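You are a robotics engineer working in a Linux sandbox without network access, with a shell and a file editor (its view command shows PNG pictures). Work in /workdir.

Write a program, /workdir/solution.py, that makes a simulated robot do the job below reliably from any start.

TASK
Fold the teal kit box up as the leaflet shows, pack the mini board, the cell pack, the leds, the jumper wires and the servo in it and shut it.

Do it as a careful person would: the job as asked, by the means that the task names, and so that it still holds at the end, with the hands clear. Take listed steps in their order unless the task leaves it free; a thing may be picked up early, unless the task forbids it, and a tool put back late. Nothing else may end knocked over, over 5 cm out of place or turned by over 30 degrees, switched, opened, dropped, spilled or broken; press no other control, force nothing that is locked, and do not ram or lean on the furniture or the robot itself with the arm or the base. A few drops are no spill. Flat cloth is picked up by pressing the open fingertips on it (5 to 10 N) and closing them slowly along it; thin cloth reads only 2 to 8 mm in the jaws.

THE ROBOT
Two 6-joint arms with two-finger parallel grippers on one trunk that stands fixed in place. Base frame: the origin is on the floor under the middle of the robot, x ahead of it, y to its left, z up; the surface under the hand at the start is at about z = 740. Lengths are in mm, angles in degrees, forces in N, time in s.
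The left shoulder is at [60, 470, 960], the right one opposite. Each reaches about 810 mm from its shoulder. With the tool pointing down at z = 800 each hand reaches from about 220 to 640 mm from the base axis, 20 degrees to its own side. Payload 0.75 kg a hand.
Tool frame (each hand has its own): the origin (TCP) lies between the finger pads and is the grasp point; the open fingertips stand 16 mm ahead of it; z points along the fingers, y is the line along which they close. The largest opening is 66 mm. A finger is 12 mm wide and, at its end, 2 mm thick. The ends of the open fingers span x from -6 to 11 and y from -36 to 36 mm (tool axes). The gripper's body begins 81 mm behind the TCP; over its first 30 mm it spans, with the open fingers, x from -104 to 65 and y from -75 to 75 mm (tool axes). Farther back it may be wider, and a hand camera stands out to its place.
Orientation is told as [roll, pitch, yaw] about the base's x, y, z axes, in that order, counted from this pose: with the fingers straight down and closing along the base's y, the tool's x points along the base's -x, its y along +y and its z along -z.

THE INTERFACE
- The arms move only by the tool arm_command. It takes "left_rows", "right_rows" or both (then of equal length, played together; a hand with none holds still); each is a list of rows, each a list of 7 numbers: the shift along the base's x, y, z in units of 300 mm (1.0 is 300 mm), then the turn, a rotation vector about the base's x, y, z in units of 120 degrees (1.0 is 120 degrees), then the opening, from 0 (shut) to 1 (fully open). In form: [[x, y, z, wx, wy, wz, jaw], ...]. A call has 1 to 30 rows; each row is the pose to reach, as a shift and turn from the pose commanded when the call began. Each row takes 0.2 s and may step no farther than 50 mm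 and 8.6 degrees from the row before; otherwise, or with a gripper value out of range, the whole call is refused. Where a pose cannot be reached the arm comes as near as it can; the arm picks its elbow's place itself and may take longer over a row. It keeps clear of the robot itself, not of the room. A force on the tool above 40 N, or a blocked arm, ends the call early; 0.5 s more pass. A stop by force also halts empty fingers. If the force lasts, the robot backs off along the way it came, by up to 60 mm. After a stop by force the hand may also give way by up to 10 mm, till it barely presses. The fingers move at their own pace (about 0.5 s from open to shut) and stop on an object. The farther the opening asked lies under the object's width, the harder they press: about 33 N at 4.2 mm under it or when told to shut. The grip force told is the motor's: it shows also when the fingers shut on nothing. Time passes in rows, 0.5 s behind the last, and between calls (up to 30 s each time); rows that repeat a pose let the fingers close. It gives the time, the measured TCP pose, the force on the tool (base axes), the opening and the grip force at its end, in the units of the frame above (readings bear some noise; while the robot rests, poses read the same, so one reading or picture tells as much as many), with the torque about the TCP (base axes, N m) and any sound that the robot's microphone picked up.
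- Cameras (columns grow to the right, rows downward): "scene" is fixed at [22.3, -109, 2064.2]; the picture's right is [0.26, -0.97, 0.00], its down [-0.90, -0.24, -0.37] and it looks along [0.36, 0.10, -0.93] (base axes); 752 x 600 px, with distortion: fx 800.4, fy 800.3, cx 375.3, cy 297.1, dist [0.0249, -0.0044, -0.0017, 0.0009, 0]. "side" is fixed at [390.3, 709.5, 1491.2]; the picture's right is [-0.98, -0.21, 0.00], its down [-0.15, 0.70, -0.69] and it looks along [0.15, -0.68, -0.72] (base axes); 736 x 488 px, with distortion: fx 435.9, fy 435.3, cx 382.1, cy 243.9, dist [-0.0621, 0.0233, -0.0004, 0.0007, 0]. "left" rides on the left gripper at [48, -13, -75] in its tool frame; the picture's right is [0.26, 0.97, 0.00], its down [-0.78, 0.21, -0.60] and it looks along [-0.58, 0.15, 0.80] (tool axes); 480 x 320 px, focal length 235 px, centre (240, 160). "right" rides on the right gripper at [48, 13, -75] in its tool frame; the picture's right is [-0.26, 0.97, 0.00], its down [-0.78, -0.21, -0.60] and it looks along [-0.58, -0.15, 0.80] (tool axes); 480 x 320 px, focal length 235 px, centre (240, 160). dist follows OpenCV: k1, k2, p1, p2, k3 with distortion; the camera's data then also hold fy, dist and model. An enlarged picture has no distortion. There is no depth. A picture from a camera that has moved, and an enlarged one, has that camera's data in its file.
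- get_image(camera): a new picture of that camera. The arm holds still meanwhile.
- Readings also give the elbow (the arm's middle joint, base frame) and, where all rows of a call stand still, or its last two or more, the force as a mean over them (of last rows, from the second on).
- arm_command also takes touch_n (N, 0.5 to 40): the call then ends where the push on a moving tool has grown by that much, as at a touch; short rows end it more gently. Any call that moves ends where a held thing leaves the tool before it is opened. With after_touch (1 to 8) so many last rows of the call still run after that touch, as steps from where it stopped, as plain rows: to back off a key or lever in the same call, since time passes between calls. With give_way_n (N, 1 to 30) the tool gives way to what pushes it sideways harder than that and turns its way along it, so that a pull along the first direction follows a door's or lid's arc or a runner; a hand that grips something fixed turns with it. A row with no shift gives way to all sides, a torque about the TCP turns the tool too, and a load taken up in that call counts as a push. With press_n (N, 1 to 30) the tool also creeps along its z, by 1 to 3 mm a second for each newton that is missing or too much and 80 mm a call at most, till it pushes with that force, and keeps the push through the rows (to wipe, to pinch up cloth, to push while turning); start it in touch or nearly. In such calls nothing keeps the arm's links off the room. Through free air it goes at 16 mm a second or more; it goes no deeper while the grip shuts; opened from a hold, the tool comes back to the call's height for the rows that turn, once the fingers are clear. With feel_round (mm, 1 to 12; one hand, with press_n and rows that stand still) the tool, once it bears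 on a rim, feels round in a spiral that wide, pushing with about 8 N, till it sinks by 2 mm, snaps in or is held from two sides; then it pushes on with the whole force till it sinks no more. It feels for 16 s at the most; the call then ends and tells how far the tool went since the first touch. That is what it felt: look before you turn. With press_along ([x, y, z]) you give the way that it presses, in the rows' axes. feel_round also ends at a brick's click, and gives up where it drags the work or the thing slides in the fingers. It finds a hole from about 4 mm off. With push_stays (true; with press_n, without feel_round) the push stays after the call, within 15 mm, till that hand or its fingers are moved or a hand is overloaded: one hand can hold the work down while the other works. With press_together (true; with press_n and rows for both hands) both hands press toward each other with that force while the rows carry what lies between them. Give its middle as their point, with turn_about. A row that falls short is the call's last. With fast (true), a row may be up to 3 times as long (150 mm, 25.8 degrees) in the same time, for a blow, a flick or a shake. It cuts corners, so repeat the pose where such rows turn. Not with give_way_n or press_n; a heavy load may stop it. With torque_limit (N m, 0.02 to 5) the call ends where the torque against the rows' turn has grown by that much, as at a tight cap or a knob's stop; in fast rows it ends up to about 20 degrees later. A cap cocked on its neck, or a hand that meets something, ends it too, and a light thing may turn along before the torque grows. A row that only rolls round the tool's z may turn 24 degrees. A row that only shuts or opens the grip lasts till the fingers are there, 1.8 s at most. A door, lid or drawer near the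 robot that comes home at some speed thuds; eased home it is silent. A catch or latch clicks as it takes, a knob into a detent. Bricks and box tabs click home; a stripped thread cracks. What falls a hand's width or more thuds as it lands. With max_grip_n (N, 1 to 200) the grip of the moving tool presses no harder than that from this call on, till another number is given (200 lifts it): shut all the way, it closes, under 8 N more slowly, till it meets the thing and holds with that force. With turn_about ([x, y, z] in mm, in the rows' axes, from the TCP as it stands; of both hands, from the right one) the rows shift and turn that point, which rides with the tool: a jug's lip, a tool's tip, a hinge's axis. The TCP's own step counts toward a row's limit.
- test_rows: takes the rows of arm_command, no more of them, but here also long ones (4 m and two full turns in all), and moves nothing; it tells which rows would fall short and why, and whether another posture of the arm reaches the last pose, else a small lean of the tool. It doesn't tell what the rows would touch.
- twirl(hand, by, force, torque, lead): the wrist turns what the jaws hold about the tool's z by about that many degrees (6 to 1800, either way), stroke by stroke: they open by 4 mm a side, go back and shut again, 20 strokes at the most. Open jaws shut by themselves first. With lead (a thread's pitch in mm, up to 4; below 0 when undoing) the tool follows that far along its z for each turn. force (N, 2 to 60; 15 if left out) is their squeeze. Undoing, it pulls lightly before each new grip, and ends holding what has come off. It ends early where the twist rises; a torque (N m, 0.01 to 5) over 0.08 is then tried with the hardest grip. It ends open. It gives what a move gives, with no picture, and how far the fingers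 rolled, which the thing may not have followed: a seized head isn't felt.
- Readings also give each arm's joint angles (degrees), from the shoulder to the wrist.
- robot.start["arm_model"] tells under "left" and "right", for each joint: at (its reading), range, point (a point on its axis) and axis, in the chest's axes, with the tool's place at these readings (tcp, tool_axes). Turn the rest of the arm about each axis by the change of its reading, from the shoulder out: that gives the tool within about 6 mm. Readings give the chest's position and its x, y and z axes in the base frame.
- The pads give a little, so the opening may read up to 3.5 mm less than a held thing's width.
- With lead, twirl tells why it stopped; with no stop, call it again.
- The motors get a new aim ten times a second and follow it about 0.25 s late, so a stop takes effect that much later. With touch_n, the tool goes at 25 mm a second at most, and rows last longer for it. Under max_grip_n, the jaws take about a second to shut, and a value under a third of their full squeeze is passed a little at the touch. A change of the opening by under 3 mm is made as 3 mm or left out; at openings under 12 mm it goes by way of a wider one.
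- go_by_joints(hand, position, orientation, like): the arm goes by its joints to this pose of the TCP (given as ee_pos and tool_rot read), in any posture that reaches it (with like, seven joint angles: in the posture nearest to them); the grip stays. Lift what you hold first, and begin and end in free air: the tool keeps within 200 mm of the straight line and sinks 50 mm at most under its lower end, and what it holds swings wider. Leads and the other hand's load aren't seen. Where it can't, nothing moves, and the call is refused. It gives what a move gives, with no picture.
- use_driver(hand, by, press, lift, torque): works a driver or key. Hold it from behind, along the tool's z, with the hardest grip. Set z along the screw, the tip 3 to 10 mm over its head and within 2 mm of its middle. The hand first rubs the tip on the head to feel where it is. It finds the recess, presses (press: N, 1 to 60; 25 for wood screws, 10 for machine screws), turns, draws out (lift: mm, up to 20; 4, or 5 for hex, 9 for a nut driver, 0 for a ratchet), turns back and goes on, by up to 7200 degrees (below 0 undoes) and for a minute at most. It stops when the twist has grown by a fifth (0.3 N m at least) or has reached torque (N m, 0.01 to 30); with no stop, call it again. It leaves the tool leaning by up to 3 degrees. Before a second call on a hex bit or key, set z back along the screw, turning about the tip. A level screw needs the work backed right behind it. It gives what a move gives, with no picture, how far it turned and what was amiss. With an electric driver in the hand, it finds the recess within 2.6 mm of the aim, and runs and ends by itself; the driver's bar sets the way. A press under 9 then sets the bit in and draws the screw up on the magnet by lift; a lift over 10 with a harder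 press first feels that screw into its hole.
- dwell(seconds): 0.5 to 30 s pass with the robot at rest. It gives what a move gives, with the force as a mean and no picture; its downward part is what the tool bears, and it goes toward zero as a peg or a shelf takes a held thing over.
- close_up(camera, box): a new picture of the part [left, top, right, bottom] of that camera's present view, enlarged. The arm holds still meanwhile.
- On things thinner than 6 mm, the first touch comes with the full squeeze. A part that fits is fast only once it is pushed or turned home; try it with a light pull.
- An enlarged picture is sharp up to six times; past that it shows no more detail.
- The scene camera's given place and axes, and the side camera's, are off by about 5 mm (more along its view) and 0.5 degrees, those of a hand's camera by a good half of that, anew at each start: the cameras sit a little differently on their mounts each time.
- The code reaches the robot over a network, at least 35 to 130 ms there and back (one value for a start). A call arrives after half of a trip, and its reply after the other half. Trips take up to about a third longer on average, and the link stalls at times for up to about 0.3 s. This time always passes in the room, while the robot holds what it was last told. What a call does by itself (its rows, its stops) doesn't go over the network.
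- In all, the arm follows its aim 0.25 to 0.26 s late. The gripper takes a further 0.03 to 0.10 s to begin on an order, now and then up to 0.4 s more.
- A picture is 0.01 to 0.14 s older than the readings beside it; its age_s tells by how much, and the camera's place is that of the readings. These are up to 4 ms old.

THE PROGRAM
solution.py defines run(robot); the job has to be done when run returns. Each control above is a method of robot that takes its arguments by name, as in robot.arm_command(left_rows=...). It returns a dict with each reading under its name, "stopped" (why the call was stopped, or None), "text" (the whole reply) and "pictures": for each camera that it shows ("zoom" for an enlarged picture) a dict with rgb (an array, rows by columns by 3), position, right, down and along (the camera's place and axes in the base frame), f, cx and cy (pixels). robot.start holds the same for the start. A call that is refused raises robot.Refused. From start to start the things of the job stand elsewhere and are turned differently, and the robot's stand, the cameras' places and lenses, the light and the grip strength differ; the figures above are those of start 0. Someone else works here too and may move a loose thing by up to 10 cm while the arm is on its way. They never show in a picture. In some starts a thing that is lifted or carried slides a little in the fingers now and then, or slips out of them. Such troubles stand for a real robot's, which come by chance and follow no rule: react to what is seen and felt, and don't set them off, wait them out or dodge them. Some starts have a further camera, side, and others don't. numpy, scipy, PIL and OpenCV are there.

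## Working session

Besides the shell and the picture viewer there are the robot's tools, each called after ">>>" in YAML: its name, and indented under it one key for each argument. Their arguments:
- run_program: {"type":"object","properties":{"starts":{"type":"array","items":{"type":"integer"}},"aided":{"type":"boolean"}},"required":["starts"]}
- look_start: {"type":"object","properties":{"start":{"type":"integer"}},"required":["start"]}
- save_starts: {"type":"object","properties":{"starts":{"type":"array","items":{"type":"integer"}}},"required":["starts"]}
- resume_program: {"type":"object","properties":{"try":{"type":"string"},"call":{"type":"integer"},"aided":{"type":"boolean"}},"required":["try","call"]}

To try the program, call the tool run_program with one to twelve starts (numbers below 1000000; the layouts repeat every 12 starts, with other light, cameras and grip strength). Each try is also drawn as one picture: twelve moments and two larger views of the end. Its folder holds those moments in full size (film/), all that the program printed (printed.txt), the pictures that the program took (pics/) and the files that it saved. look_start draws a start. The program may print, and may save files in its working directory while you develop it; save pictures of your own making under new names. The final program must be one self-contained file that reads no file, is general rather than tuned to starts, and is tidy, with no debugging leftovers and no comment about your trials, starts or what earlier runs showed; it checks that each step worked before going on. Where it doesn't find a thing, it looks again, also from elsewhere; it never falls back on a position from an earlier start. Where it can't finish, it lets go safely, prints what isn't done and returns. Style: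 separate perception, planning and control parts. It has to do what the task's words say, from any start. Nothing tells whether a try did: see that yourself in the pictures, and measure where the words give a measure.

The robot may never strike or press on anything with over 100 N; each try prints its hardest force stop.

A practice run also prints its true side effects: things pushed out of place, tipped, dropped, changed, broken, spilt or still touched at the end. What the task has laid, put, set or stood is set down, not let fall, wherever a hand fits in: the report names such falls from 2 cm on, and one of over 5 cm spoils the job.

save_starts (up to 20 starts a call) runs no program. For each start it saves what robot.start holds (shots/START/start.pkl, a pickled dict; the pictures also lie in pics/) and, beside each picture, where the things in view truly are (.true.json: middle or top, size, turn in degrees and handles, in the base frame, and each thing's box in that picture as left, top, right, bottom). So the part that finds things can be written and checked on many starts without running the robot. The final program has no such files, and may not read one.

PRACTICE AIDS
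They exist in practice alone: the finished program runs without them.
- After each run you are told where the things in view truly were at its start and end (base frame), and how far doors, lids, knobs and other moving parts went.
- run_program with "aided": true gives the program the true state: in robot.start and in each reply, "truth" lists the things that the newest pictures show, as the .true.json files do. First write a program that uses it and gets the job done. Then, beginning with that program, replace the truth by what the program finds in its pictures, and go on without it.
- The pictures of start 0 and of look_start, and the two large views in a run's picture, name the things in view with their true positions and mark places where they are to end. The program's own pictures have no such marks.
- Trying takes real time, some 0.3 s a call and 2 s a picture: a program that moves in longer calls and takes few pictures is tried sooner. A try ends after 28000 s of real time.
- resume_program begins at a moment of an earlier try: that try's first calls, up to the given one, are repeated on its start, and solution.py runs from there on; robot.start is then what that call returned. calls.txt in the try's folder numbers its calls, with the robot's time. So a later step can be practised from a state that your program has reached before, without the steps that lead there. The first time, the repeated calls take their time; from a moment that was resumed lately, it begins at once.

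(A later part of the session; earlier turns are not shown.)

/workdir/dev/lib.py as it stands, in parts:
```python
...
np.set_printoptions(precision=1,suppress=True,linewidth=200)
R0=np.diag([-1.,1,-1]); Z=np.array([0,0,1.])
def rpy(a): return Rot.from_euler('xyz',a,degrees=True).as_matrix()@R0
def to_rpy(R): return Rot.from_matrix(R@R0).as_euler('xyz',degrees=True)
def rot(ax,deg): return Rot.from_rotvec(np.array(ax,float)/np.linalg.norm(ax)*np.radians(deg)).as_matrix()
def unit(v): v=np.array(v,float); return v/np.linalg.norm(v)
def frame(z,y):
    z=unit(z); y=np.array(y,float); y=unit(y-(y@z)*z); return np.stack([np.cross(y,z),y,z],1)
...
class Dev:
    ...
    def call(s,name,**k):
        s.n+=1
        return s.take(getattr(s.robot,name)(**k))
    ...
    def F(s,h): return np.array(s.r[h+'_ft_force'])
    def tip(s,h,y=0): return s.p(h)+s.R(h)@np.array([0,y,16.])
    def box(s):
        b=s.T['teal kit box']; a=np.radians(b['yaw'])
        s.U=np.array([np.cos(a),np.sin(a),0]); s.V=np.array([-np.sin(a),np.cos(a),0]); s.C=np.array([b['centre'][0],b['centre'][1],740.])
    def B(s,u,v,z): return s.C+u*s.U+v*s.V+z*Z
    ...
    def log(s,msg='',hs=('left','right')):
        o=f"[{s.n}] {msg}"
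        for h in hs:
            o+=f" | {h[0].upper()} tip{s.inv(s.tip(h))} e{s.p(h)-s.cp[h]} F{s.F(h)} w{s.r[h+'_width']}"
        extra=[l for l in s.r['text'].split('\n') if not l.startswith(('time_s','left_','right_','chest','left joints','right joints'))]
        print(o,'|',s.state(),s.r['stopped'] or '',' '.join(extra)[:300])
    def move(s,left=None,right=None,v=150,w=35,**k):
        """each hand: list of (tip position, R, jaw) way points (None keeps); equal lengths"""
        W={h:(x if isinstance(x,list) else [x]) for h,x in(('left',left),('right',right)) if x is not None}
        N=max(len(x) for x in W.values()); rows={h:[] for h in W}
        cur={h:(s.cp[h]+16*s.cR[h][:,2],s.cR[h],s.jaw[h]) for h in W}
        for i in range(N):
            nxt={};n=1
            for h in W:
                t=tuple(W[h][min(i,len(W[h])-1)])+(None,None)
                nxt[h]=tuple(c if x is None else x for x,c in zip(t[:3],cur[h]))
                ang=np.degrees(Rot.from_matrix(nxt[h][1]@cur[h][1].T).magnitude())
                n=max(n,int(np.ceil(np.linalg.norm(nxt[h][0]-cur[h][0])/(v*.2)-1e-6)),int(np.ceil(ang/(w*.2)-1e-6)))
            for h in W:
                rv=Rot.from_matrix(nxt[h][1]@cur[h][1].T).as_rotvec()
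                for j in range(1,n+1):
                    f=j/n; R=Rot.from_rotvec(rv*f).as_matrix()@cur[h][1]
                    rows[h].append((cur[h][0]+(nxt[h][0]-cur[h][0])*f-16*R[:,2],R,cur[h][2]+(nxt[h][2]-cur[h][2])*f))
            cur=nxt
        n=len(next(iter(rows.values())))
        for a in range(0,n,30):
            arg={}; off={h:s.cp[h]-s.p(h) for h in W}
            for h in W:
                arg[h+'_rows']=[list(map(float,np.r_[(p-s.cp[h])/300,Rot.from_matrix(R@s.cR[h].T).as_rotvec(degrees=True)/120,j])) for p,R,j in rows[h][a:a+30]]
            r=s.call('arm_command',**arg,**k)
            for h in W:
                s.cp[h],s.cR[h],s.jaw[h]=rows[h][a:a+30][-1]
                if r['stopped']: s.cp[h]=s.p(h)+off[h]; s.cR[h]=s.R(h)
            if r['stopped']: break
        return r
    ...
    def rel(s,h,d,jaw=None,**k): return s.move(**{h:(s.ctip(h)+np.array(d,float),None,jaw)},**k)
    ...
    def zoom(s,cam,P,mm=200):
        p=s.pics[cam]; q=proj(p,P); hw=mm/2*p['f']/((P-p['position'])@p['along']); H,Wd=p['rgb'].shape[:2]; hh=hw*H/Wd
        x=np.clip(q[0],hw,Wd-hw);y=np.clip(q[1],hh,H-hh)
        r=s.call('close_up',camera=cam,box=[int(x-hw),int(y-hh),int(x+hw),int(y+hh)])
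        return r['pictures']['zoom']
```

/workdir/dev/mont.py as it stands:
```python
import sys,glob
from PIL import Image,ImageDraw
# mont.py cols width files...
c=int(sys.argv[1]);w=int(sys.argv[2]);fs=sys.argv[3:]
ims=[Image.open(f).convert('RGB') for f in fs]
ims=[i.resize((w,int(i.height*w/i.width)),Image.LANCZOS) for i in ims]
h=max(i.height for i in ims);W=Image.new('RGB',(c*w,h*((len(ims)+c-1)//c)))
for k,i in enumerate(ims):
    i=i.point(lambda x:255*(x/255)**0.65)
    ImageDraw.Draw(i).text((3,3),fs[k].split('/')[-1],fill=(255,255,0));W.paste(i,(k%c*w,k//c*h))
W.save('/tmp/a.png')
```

>>> run_program:
  starts: [1]
  aided: true

```text
start 1: the program ran to its end; ended at 24 s after 28 calls; force stops 0; side effects: none; picture: runs/004_start1/film.png
truly, at the start (base frame, mm): teal kit box middle [393.0, 57.0, 741.0], turned 0.0 degrees; mini board middle [374.0, -249.0, 748.0], turned 89.0 degrees; teal kit box inside top [393.0, 58.0, 743.0], turned 0.0 degrees; cell pack middle [541.0, -192.0, 748.0], turned -86.0 degrees; leds middle [306.0, -263.0, 748.0], turned -120.0 degrees; jumper wires middle [489.0, -269.0, 748.0], turned -23.0 degrees; servo middle [565.0, -290.0, 749.0], turned 101.0 degrees; teal kit box left front ear middle [271.0, -50.0, 741.0], turned to -0.0 degrees (shut 90.0, open 0.0); teal kit box left side middle [272.0, 58.0, 741.0], turned to 0.0 degrees (shut 90.0, open 0.0); teal kit box front wall middle [392.0, -54.0, 741.0], turned to -0.0 degrees (shut 90.0, open 0.0); teal kit box wall top middle [392.0, -87.0, 741.0], turned to -0.0 degrees (shut 90.0, open 0.0); teal kit box inner wall middle [391.0, -118.0, 741.0], turned to -0.0 degrees (shut 90.0, open 0.0); teal kit box left back ear middle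 [273.0, 165.0, 741.0], turned to 0.0 degrees (shut 90.0, open 0.0); teal kit box back wall middle [394.0, 167.0, 741.0], turned to -0.0 degrees (shut 90.0, open 0.0); teal kit box right front ear middle [512.0, -52.0, 741.0], turned to -0.0 degrees (shut 90.0, open 0.0); teal kit box right side middle [513.0, 56.0, 741.0], turned to -0.0 degrees (shut 90.0, open 0.0)
truly, at the end (base frame, mm): teal kit box middle [393.0, 57.0, 741.0], turned 0.0 degrees; mini board middle [374.0, -249.0, 748.0], turned 89.0 degrees; teal kit box inside top [393.0, 58.0, 743.0], turned 0.0 degrees; cell pack middle [541.0, -192.0, 748.0], turned -86.0 degrees; leds middle [306.0, -263.0, 748.0], turned -120.0 degrees; jumper wires middle [489.0, -269.0, 748.0], turned -23.0 degrees; servo middle [565.0, -290.0, 749.0], turned 101.0 degrees; teal kit box right side middle [513.0, 56.0, 741.0], turned to -0.0 degrees (shut 90.0, open 0.0); teal kit box front wall middle [392.0, -54.0, 741.0], turned to -0.0 degrees (shut 90.0, open 0.0); teal kit box right front ear middle [512.0, -52.0, 741.0], turned to -0.0 degrees (shut 90.0, open 0.0); teal kit box wall top middle [392.0, -87.0, 741.0], turned to -0.0 degrees (shut 90.0, open 0.0); teal kit box back wall middle [394.0, 167.0, 741.0], turned to -0.0 degrees (shut 90.0, open 0.0); teal kit box left side middle [272.0, 58.0, 741.0], turned to 0.0 degrees (shut 90.0, open 0.0); teal kit box right back ear middle [514.0, 163.0, 741.0], turned to 0.0 degrees (shut 90.0, open 0.0); teal kit box inner wall middle [391.0, -118.0, 741.0], turned to -0.0 degrees (shut 90.0, open 0.0); teal kit box left front ear middle [271.0, -50.0, 741.0], turned to -0.0 degrees (shut 90.0, open 0.0)
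truly, parts that move: teal kit box left front ear turns from 90 (shut) to 0 (open) degrees: -0 at the start, -0 to -0 on the way, -0 at the end; teal kit box left side turns from 90 (shut) to 0 (open) degrees: 0 at the start, 0 to 0 on the way, 0 at the end; teal kit box front wall turns from 90 (shut) to 0 (open) degrees: -0 at the start, -0 to -0 on the way, -0 at the end; teal kit box wall top turns from 90 (shut) to 0 (open) degrees: -0 at the start, -0 to -0 on the way, -0 at the end; teal kit box inner wall turns from 90 (shut) to 0 (open) degrees: -0 at the start, -0 to -0 on the way, -0 at the end; teal kit box left back ear turns from 90 (shut) to 0 (open) degrees: 0 at the start, 0 to 0 on the way, 0 at the end; teal kit box back wall turns from 90 (shut) to 0 (open) degrees: -0 at the start, -0 to -0 on the way, -0 at the end; teal kit box right front ear turns from 90 (shut) to 0 (open) degrees: -0 at the start, -0 to -0 on the way, -0 at the end
 -1.2 251.3] e[ 28.2  14.  210. ] F[0.5 0.  1.9] w0.0 | box [393.0, 57.0, 741.0] y0.0 t0 BW=-0 FW=-0 LBE=0 LFE=-0 LS=0 RBE=0 RFE=-0 RS=-0 WT=-0  
[15] touch | L tip[ 27.9  -1.3 248. ] e[ 29.2  13.9 256.8] F[-0.4  1.   2.8] w0.0 | box [393.0, 57.0, 741.0] y0.0 t0 BW=-0 FW=-0 LBE=0 LFE=-0 LS=0 RBE=0 RFE=-0 RS=-0 WT=-0  left hand out of reach, approached as far as the arm can: row 2 (row 2: joint 6 at its end (1 is at the shoulder); short by 7.0 mm and 0.0 degrees)
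[16] 0 | L tip[ 27.9  -1.2 247.9] e[ 29.2  14.  256.7] F[-0.2 -0.1  1.2] w0.0 | box [393.0, 57.0, 741.0] y0.0 t0 BW=-0 FW=-0 LBE=0 LFE=-0 LS=0 RBE=0 RFE=-0 RS=-0 WT=-0  
[17] -3 | L tip[ 26.9  -1.1 243.4] e[ 28.3  14.1 255.3] F[-3.8  1.3  1.1] w0.0 | box [393.0, 57.0, 741.0] y0.0 t0 BW=-0 FW=-0 LBE=0 LFE=-0 LS=0 RBE=0 RFE=-0 RS=-0 WT=-0  
[18] -3 | L tip[ 27.3  -1.1 240.3] e[ 28.7  14.1 255.2] F[-4.4  1.6 -0.3] w0.0 | box [393.0, 57.0, 741.0] y0.0 t0 BW=-0 FW=-0 LBE=0 LFE=-0 LS=0 RBE=0 RFE=-0 RS=-0 WT=-0  
[19] -3 | L tip[ 27.8  -1.1 239.6] e[ 29.2  14.1 257.5] F[-3.2  1.7  1. ] w0.0 | box [393.0, 57.0, 741.0] y0.0 t0 BW=-0 FW=-0 LBE=0 LFE=-0 LS=0 RBE=0 RFE=-0 RS=-0 WT=-0  
[20] -3 | L tip[ 27.9  -1.1 239.5] e[ 29.3  14.1 260.4] F[-3.   0.8  0.6] w0.0 | box [393.0, 57.0, 741.0] y0.0 t0 BW=-0 FW=-0 LBE=0 LFE=-0 LS=0 RBE=0 RFE=-0 RS=-0 WT=-0  left hand out of reach, approached as far as the arm can: row 1 (row 1: joint 6 at its end (1 is at the shoulder); short by 5.0 mm and 1.0 degrees)
[21] -3 | L tip[ 27.9  -1.1 235.2] e[ 29.3  14.  259.2] F[-5.5  2.1  0.5] w0.0 | box [393.0, 57.0, 741.0] y0.0 t0 BW=-0 FW=-0 LBE=0 LFE=-0 LS=0 RBE=0 RFE=-0 RS=-0 WT=-0  
[24] drag | L tip[ 30.2  -4.2 233.4] e[ 31.6  18.9 257.5] F[-4.9  4.5  0. ] w0.0 | box [393.0, 57.0, 741.0] y0.0 t0 BW=-0 FW=-0 IW=-0 LBE=0 LS=0 RBE=0 RFE=-0 RS=-0 WT=-0  
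[25] drag | L tip[ 30.3 -12.2 232.7] e[ 31.7  18.9 256.8] F[-4.7  3.2 -0.4] w0.0 | box [393.0, 57.0, 741.0] y0.0 t0 BW=-0 FW=-0 IW=-0 LBE=0 LS=0 RBE=0 RFE=-0 RS=-0 WT=-0  
[26] drag | L tip[ 30.1 -21.  232.8] e[ 31.5  18.1 256.9] F[-5.7  4.9  0.9] w0.0 | box [393.0, 57.0, 741.0] y0.0 t0 BW=-0 FW=-0 IW=-0 LFE=-0 LS=0 RBE=0 RFE=-0 RS=-0 WT=-0  
[27] drag | L tip[ 30.5 -28.  233.8] e[ 31.9  19.1 257.9] F[-5.9  4.8  1.5] w0.0 | box [393.0, 57.0, 741.0] y0.0 t0 BW=-0 FW=-0 IW=-0 LFE=-0 LS=0 RBE=0 RFE=-0 RS=-0 WT=-0  
[28] up | L tip[ 34.1 -30.4 279.5] e[ 35.5  16.7 243.7] F[-0.1  0.1 -2.6] w0.0 | box [393.0, 57.0, 741.0] y0.0 t0 BW=-0 FW=-0 IW=-0 LFE=-0 LS=0 RBE=0 RFE=-0 RS=-0 WT=-0
```

```bash
cd /workdir; head -20 runs/004_start1/printed.txt | sed 's/| box.*WT=-0//' | cut -c1-330; python3 dev/mont.py 3 600 runs/004_start1/pics/*zoom.png runs/004_start1/pics/0[1-9]*left.png
```

```text
[1] r | L tip[-106.   -63.   185.1] e[0.  0.8 0. ] F[-0.1  0.8 -0.4] w65.9 | R tip[ -42.2 -504.5  259.5] e[ 0.9  2.4 -0.5] F[4.4 1.6 0.9] w65.9   
[2] face | L tip[ 23.6   2.6 261.3] e[-2.9 -0.4  1.6] F[-6.3  2.4  1.4] w65.9   
[  55.1  -65.4 -147.7] [50.7, -66.4, -144.9] [29.1, 21.1, 0.0, 101.7, 91.8, 59.3, -138.5]
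[4] face shut | L tip[ 23.5   1.7 260.6] e[-2.9 -1.3  0.8] F[-3.2  1.6 -0.1] w0.0   
[  55.1  -65.4 -147.7] [51.1, -66.4, -145.8] [29.0, 21.4, 0.0, 101.4, 91.6, 59.8, -138.6]
[6] side | L tip[ 25.6   2.6 256.7] e[-0.9 -0.5 -2.7] F[-2.2  1.2 -1.1] w0.0   left hand out of reach, approached as far as the arm can: row 6 (row 6: joint 6 at its end (1 is at the shoulder); short by 1.0 mm and 3.0 degrees)
[ 75.3  20.  174.9] [71.0, -32.0, -171.6] [29.0, 21.4, 0.0, 101.1, 90.1, 58.8, -175.2]
[8] down | L tip[ 22.9   0.4 261. ] e[ 24.1  15.7 129.5] F[-6.7  3.3  0.6] w0.0   left hand out of reach, approached as far as the arm can: row 1 (row 1: joint 6 at its end (1 is at the shoulder); short by 5.0 mm and 4.0 degrees)
[10] down | L tip[ 23.7   0.  256.5] e[ 25.   15.3 155.1] F[-6.2  2.3 -0.1] w0.0   left hand out of reach, approached as far as the arm can: row 1 (row 1: joint 6 at its end (1 is at the shoulder); short by 25.0 mm and 0.0 degrees)
[11] down | L tip[ 25.   -0.1 253.7] e[ 26.2  15.2 182.4] F[-5.9  1.7  0.9] w0.0   left hand out of reach, approached as far as the arm can: row 1 (row 1: joint 6 at its end (1 is at the shoulder); short by 26.0 mm and 0.0 degrees)
[12] down | L tip[ 25.6  -0.8 249.3] e[ 26.9  14.4 208.1] F[-5.7  4.2  0.2] w0.0   left hand out of reach, approached as far as the arm can: row 1 (row 1: joint 6 at its end (1 is at the shoulder); short by 26.0 mm and 0.0 degrees)
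[13] down | L tip[ 26.   -0.7 250.2] e[ 27.4  14.5 199. ] F[-2.2  0.8 -2.3] w0.0   
[14] down | L tip[ 26.9  -1.2 251.3] e[ 28.2  14.  210. ] F[0.5 0.  1.9] w0.0   
[15] touch | L tip[ 27.9  -1.3 248. ] e[ 29.2  13.9 256.8] F[-0.4  1.   2.8] w0.0   left hand out of reach, approached as far as the arm can: row 2 (row 2: joint 6 at its end (1 is at the shoulder); short by 7.0 mm and 0.0 degrees)
[16] 0 | L tip[ 27.9  -1.2 247.9] e[ 29.2  14.  256.7] F[-0.2 -0.1  1.2] w0.0   
[17] -3 | L tip[ 26.9  -1.1 243.4] e[ 28.3  14.1 255.3] F[-3.8  1.3  1.1] w0.0   
[18] -3 | L tip[ 27.3  -1.1 240.3] e[ 28.7  14.1 255.2] F[-4.4  1.6 -0.3] w0.0   
[19] -3 | L tip[ 27.8  -1.1 239.6] e[ 29.2  14.1 257.5] F[-3.2  1.7  1. ] w0.0   
[20] -3 | L tip[ 27.9  -1.1 239.5] e[ 29.3  14.1 260.4] F[-3.   0.8  0.6] w0.0   left hand out of reach, approached as far as the arm can: row 1 (row 1: joint 6 at its end (1 is at the shoulder); short by 5.0 mm and 1.0 degrees)
[21] -3 | L tip[ 27.9  -1.1 235.2] e[ 29.3  14.  259.2] F[-5.5  2.1  0.5] w0.0   
```

View /tmp/a.png

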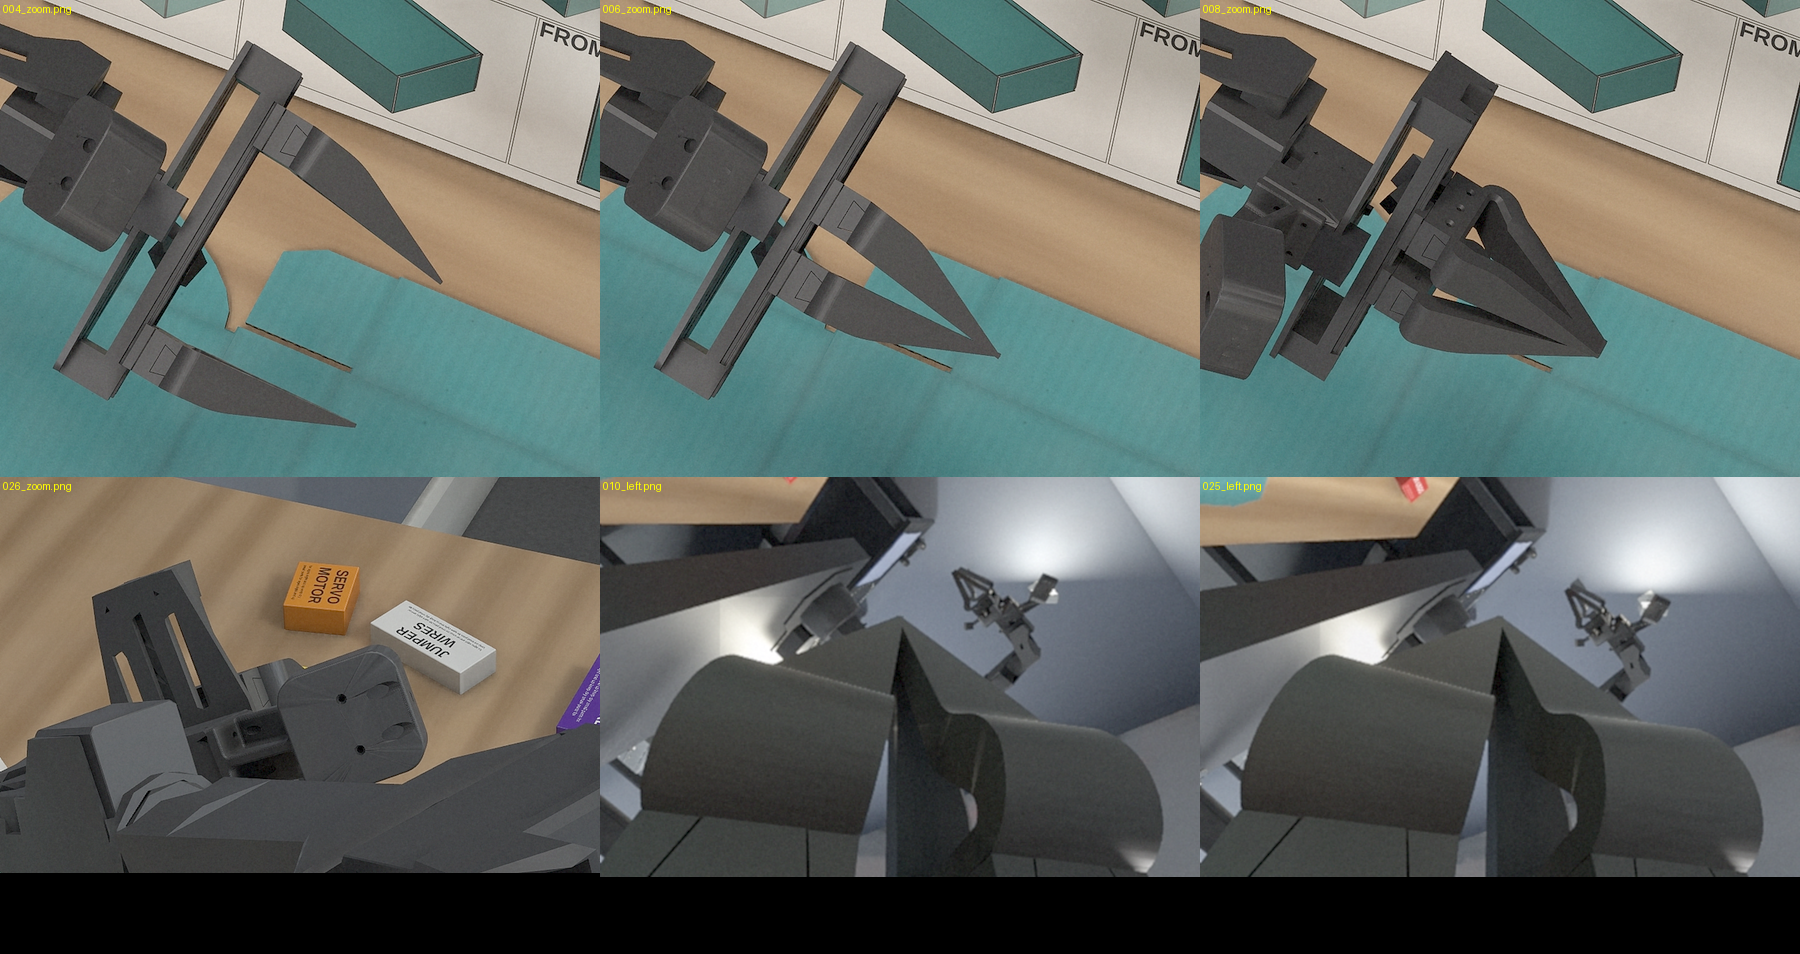

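```bash
cd /workdir
cat > dev/kin.py <<'E'
import numpy as np
from scipy.spatial.transform import Rotation as Rot
SH={'left':np.array([60,470,960.]),'right':np.array([60,-470,960.])}
SG={'left':-1,'right':1}
L1,L2,L3,OFF=305.94,300.,200.,11.31
LO=np.array([-175,-104,2,-175,-105,-175.]);HI=np.array([175,70,178,175,126,175.])
def Rz(a): a=np.radians(a);c,s=np.cos(a),np.sin(a);return np.array([[c,-s,0],[s,c,0],[0,0,1]])
def Ry(a): a=np.radians(a);c,s=np.cos(a),np.sin(a);return np.array([[c,0,s],[0,1,0],[-s,0,c]])
def q6(q7): return np.array(q7)[[0,1,3,4,5,6]]
def fk(h,q):
    g=SG[h];A=Rz(g*q[0]);E=SH[h]+L1*(A@Ry(q[1]+OFF))[:,2];F=A@Ry(q[1]+q[2]);W=E+L2*F[:,2]
    R=F@Rz(g*q[3])@Ry(q[4])@Rz(g*q[5]);return W+L3*R[:,2],R,E,W
def ik(h,p,R,near=None):
    """returns joints (6), reach shortfall"""
    g=SG[h];d=p-L3*R[:,2]-SH[h];r=np.linalg.norm(d);short=r-(L1+L2)
    r=min(r,L1+L2-1e-3)
    az=np.degrees(np.arctan2(d[1],d[0]));el=np.degrees(np.arctan2(np.hypot(d[0],d[1]),d[2]))
    a=np.degrees(np.arccos((L1*L1+r*r-L2*L2)/(2*L1*r)));b=np.degrees(np.arccos((L2*L2+r*r-L1*L1)/(2*L2*r)))
    q2=el-a-OFF;fa=el+b
    M=(Rz(az)@Ry(fa)).T@R
    p6=np.degrees(np.arccos(np.clip(M[2,2],-1,1)));r5=np.degrees(np.arctan2(M[1,2],M[0,2]));r7=np.degrees(np.arctan2(M[2,1],-M[2,0]))
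    c=[np.array([g*az,q2,fa-q2,g*r5,p6,g*r7]),np.array([g*az,q2,fa-q2,g*(r5+180),-p6,g*(r7+180)])]
    if near is None: near=np.array([0,0,90,0,80,0.]); c=c[:1]
    for q in c:
        for i in(3,5): q[i]=near[i]+(q[i]-near[i]+180)%360-180
    return min(c,key=lambda q:np.abs(q-near).sum()),short
def margin(q): return min((q-LO).min(),(HI-q).min())
E
python3 - <<'E'
import sys; sys.path.insert(0,'/workdir/dev')
from lib import *; from kin import *
import pickle
s=pickle.load(open('/workdir/shots/0/start.pkl','rb'))
for h in('left','right'):
    q=q6(s[h+'_joint angles']);p,R,E,W=fk(h,q);print(p,s[h+'_ee_pos'],to_rpy(R),s[h+'_tool_rot'],ik(h,p,R),q)
print(to_rpy(fk('left',q6([29.1, 21.1, 0.0, 101.7, 91.8, 59.3, -138.5]))[1]))
E
python3 - <<'E'
s=open('/workdir/dev/lib.py').read()
s=s.replace("R0=np.diag","from kin import *\nR0=np.diag",1)
s=s.replace("        n=len(next(iter(rows.values())))\n","""        n=len(next(iter(rows.values())))
        for h in W:
            q=q6(s.r[h+'_joint angles'])
            for p,R,j in rows[h]:
                q,sh=ik(h,p,R,q)
                if sh>0 or margin(q)<0: raise RuntimeError(f'unreachable {h} {p} {to_rpy(R)} q{q} short {sh:.0f}')
""")
open('/workdir/dev/lib.py','w').write(s)
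E
cat > solution.py <<'E'
import sys; sys.path.insert(0,'/workdir/dev')
from lib import *
def run(robot):
    d=Dev(robot); d.box()
    L=['left'];Rr=['right']
    RL=frame([0.2,-0.4,-1],[0,1,0])
    d.move(left=(d.B(0,0,100),RL,0)); d.log('down',L)
    for dz in [-30,-30,10,-10]:
        d.rel('left',[0,0,dz]); d.log('down',L)
    d.rel('left',[0,0,-50],touch_n=4,v=25); d.log('touch',L)
    d.rel('left',[0,0,0]); d.log('0',L)
    for i in range(4):
        d.rel('left',[0,0,-3]); d.log('-3',L)
    d.call('get_image',camera='left')
    for i in range(4):
        d.rel('left',[-4,-8,0]); d.log('drag',L)
    d.box()
    RR=frame([0,1,-1],[0,1,0])
    d.move(right=[(d.B(0,-240,120),RR,0),(d.B(0,-220,25),RR,0)]); d.log('r',Rr)
    d.rel('right',[0,0,-50],touch_n=4,v=25); d.log('touch',Rr)
    d.rel('right',[0,0,0]); d.log('0',Rr)
    d.call('get_image',camera='right');d.zoom('scene',d.tip('right'),200)
    for i in range(9):
        d.rel('right',[0,4,0]); d.log('push',Rr)
    d.call('get_image',camera='right');d.zoom('scene',d.tip('right'),200)
    for i in range(6):
        d.rel('right',[0,1,4]); d.log('lift',Rr)
    d.call('get_image',camera='right');d.zoom('scene',d.tip('right'),200)
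E
```

```text
[352.1  21.2 995.9] [352.1, 21.2, 996.3] [ 1.1  0.9 -0.4] [1.1, 0.8, -0.4] (array([ 56.9,  41.9,  38. ,   0.1, 101.5,  56.5]), np.float64(-16.360063185521085)) [ 56.9  41.9  38.    0.1 101.5  56.5]
[ 410.1 -314.1  986.7] [409.9, -314.7, 987.3] [-0.4  1.   0.3] [-0.5, 0.9, 0.2] (array([24. ,  6.6, 95.8,  0. , 78.7, 23.7]), np.float64(-157.35889973723675)) [24.   6.6 95.8  0.  78.7 23.7]
[  50.8  -66.3 -145.1]
```

>>> run_program:
  starts: [1]
  aided: true

```text
start 1: the program ran to its end; ended at 33 s after 40 calls; force stops 0; side effects: kit box is still touched; picture: runs/005_start1/film.png
truly, at the start (base frame, mm): teal kit box middle [393.0, 57.0, 741.0], turned 0.0 degrees; mini board middle [374.0, -249.0, 748.0], turned 89.0 degrees; teal kit box inside top [393.0, 58.0, 743.0], turned 0.0 degrees; cell pack middle [541.0, -192.0, 748.0], turned -86.0 degrees; leds middle [306.0, -263.0, 748.0], turned -120.0 degrees; jumper wires middle [489.0, -269.0, 748.0], turned -23.0 degrees; servo middle [565.0, -290.0, 749.0], turned 101.0 degrees; teal kit box left front ear middle [271.0, -50.0, 741.0], turned to -0.0 degrees (shut 90.0, open 0.0); teal kit box left side middle [272.0, 58.0, 741.0], turned to 0.0 degrees (shut 90.0, open 0.0); teal kit box front wall middle [392.0, -54.0, 741.0], turned to -0.0 degrees (shut 90.0, open 0.0); teal kit box wall top middle [392.0, -87.0, 741.0], turned to -0.0 degrees (shut 90.0, open 0.0); teal kit box inner wall middle [391.0, -118.0, 741.0], turned to -0.0 degrees (shut 90.0, open 0.0); teal kit box left back ear middle [273.0, 165.0, 741.0], turned to 0.0 degrees (shut 90.0, open 0.0); teal kit box back wall middle [394.0, 167.0, 741.0], turned to -0.0 degrees (shut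 90.0, open 0.0); teal kit box right front ear middle [512.0, -52.0, 741.0], turned to -0.0 degrees (shut 90.0, open 0.0); teal kit box right side middle [513.0, 56.0, 741.0], turned to -0.0 degrees (shut 90.0, open 0.0)
truly, at the end (base frame, mm): teal kit box middle [394.0, 33.0, 741.0], turned 0.0 degrees; mini board middle [374.0, -247.0, 748.0], turned 89.0 degrees; teal kit box inside top [394.0, 35.0, 743.0], turned 0.0 degrees; cell pack middle [541.0, -192.0, 748.0], turned -86.0 degrees; leds middle [306.0, -263.0, 748.0], turned -120.0 degrees; jumper wires middle [489.0, -269.0, 748.0], turned -23.0 degrees; servo middle [565.0, -290.0, 749.0], turned 101.0 degrees; teal kit box inner wall middle [393.0, -142.0, 742.0], turned to -0.0 degrees (shut 90.0, open 0.0); teal kit box wall top middle [393.0, -110.0, 742.0], turned to -0.0 degrees (shut 90.0, open 0.0); teal kit box front wall middle [393.0, -78.0, 742.0], turned to 0.0 degrees (shut 90.0, open 0.0); teal kit box back wall middle [395.0, 144.0, 742.0], turned to 0.0 degrees (shut 90.0, open 0.0); teal kit box left side middle [273.0, 34.0, 742.0], turned to 0.0 degrees (shut 90.0, open 0.0); teal kit box right side middle [515.0, 32.0, 742.0], turned to 0.1 degrees (shut 90.0, open 0.0); teal kit box left front ear middle [273.0, -74.0, 742.0], turned to -0.0 degrees (shut 90.0, open 0.0); teal kit box left back ear middle [274.0, 141.0, 742.0], turned to 0.0 degrees (shut 90.0, open 0.0); teal kit box right front ear middle [514.0, -75.0, 742.0], turned to 0.0 degrees (shut 90.0, open 0.0)
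truly, parts that move: teal kit box left front ear turns from 90 (shut) to 0 (open) degrees: -0 at the start, -0 to -0 on the way, -0 at the end; teal kit box left side turns from 90 (shut) to 0 (open) degrees: 0 at the start, 0 to 0 on the way, 0 at the end; teal kit box front wall turns from 90 (shut) to 0 (open) degrees: -0 at the start, -0 to -0 on the way, 0 at the end; teal kit box wall top turns from 90 (shut) to 0 (open) degrees: -0 at the start, -0 to -0 on the way, -0 at the end; teal kit box inner wall turns from 90 (shut) to 0 (open) degrees: -0 at the start, -0 to -0 on the way, -0 at the end; teal kit box left back ear turns from 90 (shut) to 0 (open) degrees: 0 at the start, 0 to 0 on the way, 0 at the end; teal kit box back wall turns from 90 (shut) to 0 (open) degrees: -0 at the start, -0 to -0 on the way, 0 at the end; teal kit box right front ear turns from 90 (shut) to 0 (open) degrees: -0 at the start, -0 to -0 on the way, 0 at the end
] e[-3.8 -8.  -1.1] F[-0.1 -1.4  2. ] w0.0 | box [394.0, 33.0, 741.0] y0.0 t0 BW=0 FW=0 IW=-0 LBE=0 LFE=-0 LS=0 RBE=0 RS=0 WT=-0  
[23] push | R tip[  -2.6 -218.6    7.3] e[ -3.8 -10.2  -1.2] F[-1.3 -3.4  2.6] w0.0 | box [394.0, 33.0, 741.0] y0.0 t0 BW=0 FW=0 IW=-0 LBE=0 LFE=-0 LS=0 RBE=0 RS=0 WT=-0  
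[24] push | R tip[  -4.6 -212.7    7.8] e[-5.7 -8.3 -0.7] F[-2.3 -1.3  1.2] w0.0 | box [394.0, 33.0, 741.0] y0.0 t0 BW=0 FW=0 IW=-0 LBE=0 LFE=-0 LS=0 RBE=0 RS=0 WT=-0  
[25] push | R tip[  -3.8 -208.4    9. ] e[-4.9 -8.   0.5] F[-3.4 -2.1  2.7] w0.0 | box [394.0, 33.0, 741.0] y0.0 t0 BW=0 FW=0 IW=-0 LBE=0 LFE=-0 LS=0 RBE=0 RS=0 WT=-0  
[26] push | R tip[  -4.4 -204.2    9.5] e[-5.5 -7.8  1. ] F[-2.8 -1.8  1.8] w0.0 | box [394.0, 33.0, 741.0] y0.0 t0 BW=0 FW=0 IW=-0 LBE=0 LFE=-0 LS=0 RBE=0 RS=0 WT=-0  
[27] push | R tip[  -4.1 -201.    10.3] e[-5.2 -8.6  1.8] F[-3.8 -2.5  2.3] w0.0 | box [394.0, 33.0, 741.0] y0.0 t0 BW=0 FW=0 IW=-0 LBE=0 LFE=-0 LS=0 RFE=0 RS=0 WT=-0  
[28] push | R tip[  -4.  -196.7   10.8] e[-5.1 -8.3  2.3] F[-3.8 -2.7  3.2] w0.0 | box [394.0, 33.0, 741.0] y0.0 t0 BW=0 FW=0 IW=-0 LBE=0 LFE=-0 LS=0 RFE=0 RS=0 WT=-0  
[29] push | R tip[  -4.3 -192.3   10.1] e[-5.5 -7.9  1.6] F[-3.  -2.   2.7] w0.0 | box [394.0, 33.0, 741.0] y0.0 t0 BW=0 FW=0 IW=-0 LBE=0 LFE=-0 LS=0 RFE=0 RS=0 WT=-0  
[30] push | R tip[  -4.1 -189.4   10. ] e[-5.3 -9.   1.5] F[-3.3 -1.7  2.5] w0.0 | box [394.0, 33.0, 741.0] y0.0 t0 BW=0 FW=0 IW=-0 LBE=0 LFE=-0 LS=0 RFE=0 RS=0 WT=-0  
[33] lift | R tip[  -4.3 -189.3    9.9] e[-5.4 -9.9 -2.6] F[-2.1 -1.9 -0.4] w0.0 | box [394.0, 33.0, 741.0] y0.0 t0 BW=0 FW=0 IW=-0 LBE=0 LFE=-0 LS=0 RFE=0 RS=0 WT=-0  
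[34] lift | R tip[  -6.1 -188.2    9.4] e[-7.1 -9.7 -7.1] F[-0.7 -0.7 -3.4] w0.0 | box [394.0, 33.0, 741.0] y0.0 t0 BW=0 FW=0 IW=-0 LBE=0 LFE=-0 LS=0 RFE=0 RS=0 WT=-0  
[35] lift | R tip[  -6.2 -187.3   12.5] e[-7.2 -9.8 -8. ] F[-0.7 -1.5 -3.9] w0.0 | box [394.0, 33.0, 741.0] y0.0 t0 BW=0 FW=0 IW=-0 LBE=0 LFE=-0 LS=0 RFE=0 RS=0 WT=-0  
[36] lift | R tip[  -6.3 -186.2   15.8] e[-7.3 -9.7 -8.7] F[-0.6 -0.3 -3.9] w0.0 | box [394.0, 33.0, 741.0] y0.0 t0 BW=0 FW=0 IW=-0 LBE=0 LFE=-0 LS=0 RFE=0 RS=0 WT=-0  
[37] lift | R tip[  -6.1 -185.1   19.4] e[-7.1 -9.6 -9.1] F[ 0.   0.3 -3.5] w0.0 | box [394.0, 33.0, 741.0] y0.0 t0 BW=0 FW=0 IW=-0 LBE=0 LFE=-0 LS=0 RFE=0 RS=0 WT=-0  
[38] lift | R tip[  -5.8 -184.2   23.5] e[-6.8 -9.7 -9. ] F[ 0.1  0.5 -4.4] w0.0 | box [394.0, 33.0, 741.0] y0.0 t0 BW=0 FW=0 IW=-0 LBE=0 LFE=-0 LS=0 RFE=0 RS=0 WT=-0
```

```bash
cd /workdir; head -20 runs/005_start1/printed.txt | sed 's/BW=.*WT=-\?0//' | cut -c1-230; python3 dev/mont.py 3 500 runs/005_start1/pics/*zoom.png runs/005_start1/pics/0[1-9]*left.png runs/005_start1/pics/0[1-3]*right.png
```

```text
[1] down | L tip[-1.5  0.5 96.3] e[-1.3  0.5 -3.6] F[ 5.2 -6.6 -1.8] w0.0 | box [393.0, 57.0, 741.0] y0.0 t0   
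[2] down | L tip[-0.3 -1.2 79.6] e[-0.3 -0.9  9.5] F[ 0.4 -0.8  2.5] w0.0 | box [393.0, 57.0, 741.0] y0.0 t0   
[3] down | L tip[-1.1 -0.8 49.6] e[-1.1 -0.5  9.5] F[ 0.6 -1.3  2. ] w0.0 | box [393.0, 57.0, 741.0] y0.0 t0   
[4] down | L tip[-3.2  1.7 47.9] e[-3.1  1.8 -2.1] F[ 3.  -2.3 -2.4] w0.0 | box [393.0, 57.0, 741.0] y0.0 t0   
[5] down | L tip[-1.2 -0.5 48.5] e[-1.2 -0.2  8.4] F[ 0.7 -1.6  2.1] w0.0 | box [393.0, 57.0, 741.0] y0.0 t0   
[6] touch | L tip[-0.7 -1.1  7.4] e[-1.2 -0.2  8.4] F[-0.6 -0.7  2.3] w0.0 | box [394.0, 55.0, 741.0] y0.0 t0  stopped in row 10 (left hand): the force on the tool changed by as much as was asked; the commanded pose now lies on th
[7] 0 | L tip[-0.8 -1.   7.5] e[-1.3 -0.1  8.5] F[0.3 0.2 0.7] w0.0 | box [394.0, 56.0, 741.0] y0.0 t0   
[8] -3 | L tip[-0.9 -1.1  7.6] e[-1.4 -0.2 11.6] F[-0.8  0.3  2. ] w0.0 | box [394.0, 56.0, 741.0] y0.0 t0   
[9] -3 | L tip[-0.4 -1.9  7.6] e[-0.9 -1.  14.6] F[-2.1  1.7  4.3] w0.0 | box [394.0, 56.0, 741.0] y0.0 t0   
[10] -3 | L tip[ 0.1 -2.7  7.5] e[-0.4 -1.7 17.4] F[-3.   4.   7.6] w0.0 | box [394.0, 55.0, 741.0] y0.0 t0   
[11] -3 | L tip[ 1.3 -3.9  7.4] e[ 0.7 -2.8 20.3] F[-3.   4.3 10.2] w0.0 | box [395.0, 54.0, 741.0] y0.0 t0   
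[13] drag | L tip[ 2.4 -6.2  7.3] e[ 5.7  2.9 20.2] F[-4.6  8.6 11.5] w0.0 | box [396.0, 52.0, 741.0] y0.0 t0   
[14] drag | L tip[ 2.4 -9.7  7.3] e[ 9.7  7.3 20.2] F[-2.9  7.9 11. ] w0.0 | box [396.0, 48.0, 741.0] y0.0 t0   
[15] drag | L tip[  1.5 -18.1   7.5] e[12.7  7.  20.3] F[-1.3  8.2 10.7] w0.0 | box [396.0, 41.0, 741.0] y0.0 t0   
[16] drag | L tip[ -1.2 -25.7   7.5] e[13.9  7.3 20.3] F[-1.2  9.8 11.8] w0.0 | box [394.0, 34.0, 741.0] y0.0 t0   
[17] r | R tip[  -3.7 -224.3   23.9] e[-3.8 -4.3 -1. ] F[-2.8 -1.2  1.7] w0.0 | box [394.0, 34.0, 741.0] y0.0 t0   
[18] touch | R tip[  -2.7 -220.6    7.6] e[-3.8 -4.3 -1. ] F[1.1 1.6 0.4] w0.0 | box [394.0, 33.0, 741.0] y0.0 t0  stopped in row 6 (right hand): the force on the tool changed by as much as was asked; the commanded pose now lies o
[19] 0 | R tip[  -2.7 -220.8    7.6] e[-3.8 -4.5 -1. ] F[ 1.6  1.  -0.4] w0.0 | box [394.0, 33.0, 741.0] y0.0 t0   
[22] push | R tip[  -2.7 -220.4    7.5] e[-3.8 -8.  -1.1] F[-0.1 -1.4  2. ] w0.0 | box [394.0, 33.0, 741.0] y0.0 t0   
[23] push | R tip[  -2.6 -218.6    7.3] e[ -3.8 -10.2  -1.2] F[-1.3 -3.4  2.6] w0.0 | box [394.0, 33.0, 741.0] y0.0 t0   
```

View /tmp/a.png

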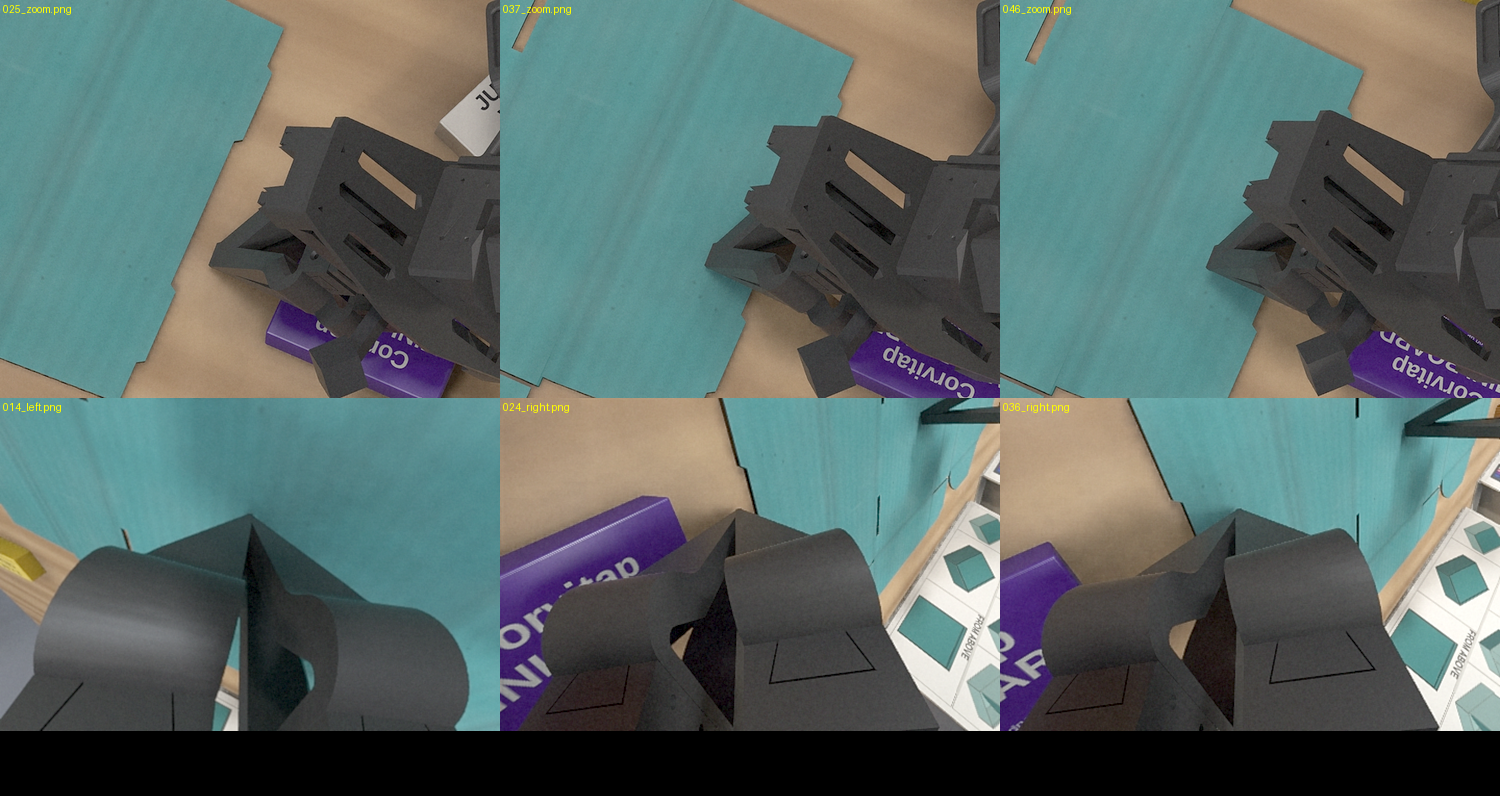

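```bash
cd /workdir; grep -o "stopped in row 10.*" runs/005_start1/printed.txt; cat > solution.py <<'E'
import sys; sys.path.insert(0,'/workdir/dev')
from lib import *
import pickle
def run(robot):
    d=Dev(robot); d.box(); rng=np.random.default_rng(1); data=[]
    for h,g in(('left',1),('right',-1)):
        other='right' if h=='left' else 'left'
        r=d.call('go_by_joints',hand=other,position=[330,-g*430,1020],orientation=[0,0,0])
        r=d.call('go_by_joints',hand=h,position=[380,g*100,950],orientation=[0,0,0])
        d.cp[h]=np.array([380,g*100,950.]); d.cR[h]=R0.copy()
        q=ik(h,d.cp[h],R0)[0]
        def rec(tag,pic=False):
            qc=ik(h,d.cp[h],d.cR[h],q6(d.r[h+'_joint angles']))[0]
            e=dict(h=h,tag=tag,qc=qc,qm=q6(d.r[h+'_joint angles']),p=d.p(h),R=d.R(h),F=d.F(h),cp=d.cp[h],t=d.r['time_s'])
            if pic: e['pic']=d.call('get_image',camera=h)['pictures'][h]
            data.append(e)
        rec('start')
        for k in range(22):
            while True:
                P=d.B(rng.uniform(-100,100),rng.uniform(-120,120)+g*40,rng.uniform(70,170))
                z=unit([rng.uniform(-.5,.5),-g*rng.uniform(-.2,1.0),-1]); R=frame(z,[0,1,0])@rot(Z,rng.uniform(-90,90))
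                qq,sh=ik(h,P-16*z,R)
                if sh<-15 and margin(qq)>25 and qq[4]>25 and abs(qq[3])<80: 
                    try: d.move(**{h:(P,R,1)},v=200,w=40); break
                    except RuntimeError: pass
            rec('big',True)
            q=ik(h,d.cp[h],d.cR[h])[0]
            sg=rng.choice([-1,1],6)
            for st in (3,-1,-1,-1,-1) if k%4==0 else ():
                q=q+sg*st*np.array([.6,.6,.8,1,1,1]); p,R,_,_=fk(h,q)
                try: d.move(**{h:(p+16*R[:,2],R,1)},v=60,w=15)
                except RuntimeError: break
                rec('small',st==3)
    d.call('get_image',camera='scene')
    pickle.dump(dict(data=data,truth=d.T,start=robot.start['arm_model']),open('data.pkl','wb'))
E
```

```text
stopped in row 10 (left hand): the force on the tool changed by as much as was asked; the commanded pose now lies on the row's line, as far along as the tool got stopped in row 10 (left hand): the force on the tool changed by as much as was asked; the commanded pose now lies on the row's line, as far along as the tool got
```

>>> run_program:
  starts: [1]
  aided: true

```text
start 1: the program ran to its end; ended at 179 s after 165 calls; force stops 0; side effects: none; picture: runs/006_start1/film.png
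truly, at the start (base frame, mm): teal kit box middle [393.0, 57.0, 741.0], turned 0.0 degrees; mini board middle [374.0, -249.0, 748.0], turned 89.0 degrees; teal kit box inside top [393.0, 58.0, 743.0], turned 0.0 degrees; cell pack middle [541.0, -192.0, 748.0], turned -86.0 degrees; leds middle [306.0, -263.0, 748.0], turned -120.0 degrees; jumper wires middle [489.0, -269.0, 748.0], turned -23.0 degrees; servo middle [565.0, -290.0, 749.0], turned 101.0 degrees; teal kit box left front ear middle [271.0, -50.0, 741.0], turned to -0.0 degrees (shut 90.0, open 0.0); teal kit box left side middle [272.0, 58.0, 741.0], turned to 0.0 degrees (shut 90.0, open 0.0); teal kit box front wall middle [392.0, -54.0, 741.0], turned to -0.0 degrees (shut 90.0, open 0.0); teal kit box wall top middle [392.0, -87.0, 741.0], turned to -0.0 degrees (shut 90.0, open 0.0); teal kit box inner wall middle [391.0, -118.0, 741.0], turned to -0.0 degrees (shut 90.0, open 0.0); teal kit box left back ear middle [273.0, 165.0, 741.0], turned to 0.0 degrees (shut 90.0, open 0.0); teal kit box back wall middle [394.0, 167.0, 741.0], turned to -0.0 degrees (shut 90.0, open 0.0); teal kit box right front ear middle [512.0, -52.0, 741.0], turned to -0.0 degrees (shut 90.0, open 0.0); teal kit box right side middle [513.0, 56.0, 741.0], turned to -0.0 degrees (shut 90.0, open 0.0)
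truly, at the end (base frame, mm): teal kit box middle [393.0, 57.0, 741.0], turned 0.0 degrees; mini board middle [374.0, -249.0, 748.0], turned 89.0 degrees; teal kit box inside top [393.0, 58.0, 743.0], turned 0.0 degrees; cell pack middle [541.0, -192.0, 748.0], turned -86.0 degrees; leds middle [306.0, -263.0, 748.0], turned -120.0 degrees; jumper wires middle [489.0, -269.0, 748.0], turned -23.0 degrees; servo middle [565.0, -290.0, 749.0], turned 101.0 degrees; teal kit box front wall middle [392.0, -54.0, 741.0], turned to -0.0 degrees (shut 90.0, open 0.0); teal kit box wall top middle [392.0, -87.0, 741.0], turned to -0.0 degrees (shut 90.0, open 0.0); teal kit box inner wall middle [391.0, -118.0, 741.0], turned to -0.0 degrees (shut 90.0, open 0.0); teal kit box left front ear middle [271.0, -50.0, 741.0], turned to -0.0 degrees (shut 90.0, open 0.0); teal kit box left side middle [272.0, 58.0, 741.0], turned to 0.0 degrees (shut 90.0, open 0.0); teal kit box right front ear middle [512.0, -52.0, 741.0], turned to -0.0 degrees (shut 90.0, open 0.0); teal kit box right side middle [513.0, 56.0, 741.0], turned to -0.0 degrees (shut 90.0, open 0.0); teal kit box back wall middle [394.0, 167.0, 741.0], turned to -0.0 degrees (shut 90.0, open 0.0); teal kit box left back ear middle [273.0, 165.0, 741.0], turned to 0.0 degrees (shut 90.0, open 0.0)
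truly, parts that move: teal kit box left front ear turns from 90 (shut) to 0 (open) degrees: -0 at the start, -0 to -0 on the way, -0 at the end; teal kit box left side turns from 90 (shut) to 0 (open) degrees: 0 at the start, 0 to 0 on the way, 0 at the end; teal kit box front wall turns from 90 (shut) to 0 (open) degrees: -0 at the start, -0 to -0 on the way, -0 at the end; teal kit box wall top turns from 90 (shut) to 0 (open) degrees: -0 at the start, -0 to -0 on the way, -0 at the end; teal kit box inner wall turns from 90 (shut) to 0 (open) degrees: -0 at the start, -0 to -0 on the way, -0 at the end; teal kit box left back ear turns from 90 (shut) to 0 (open) degrees: 0 at the start, 0 to 0 on the way, 0 at the end; teal kit box back wall turns from 90 (shut) to 0 (open) degrees: -0 at the start, -0 to -0 on the way, -0 at the end; teal kit box right front ear turns from 90 (shut) to 0 (open) degrees: -0 at the start, -0 to -0 on the way, -0 at the end
```

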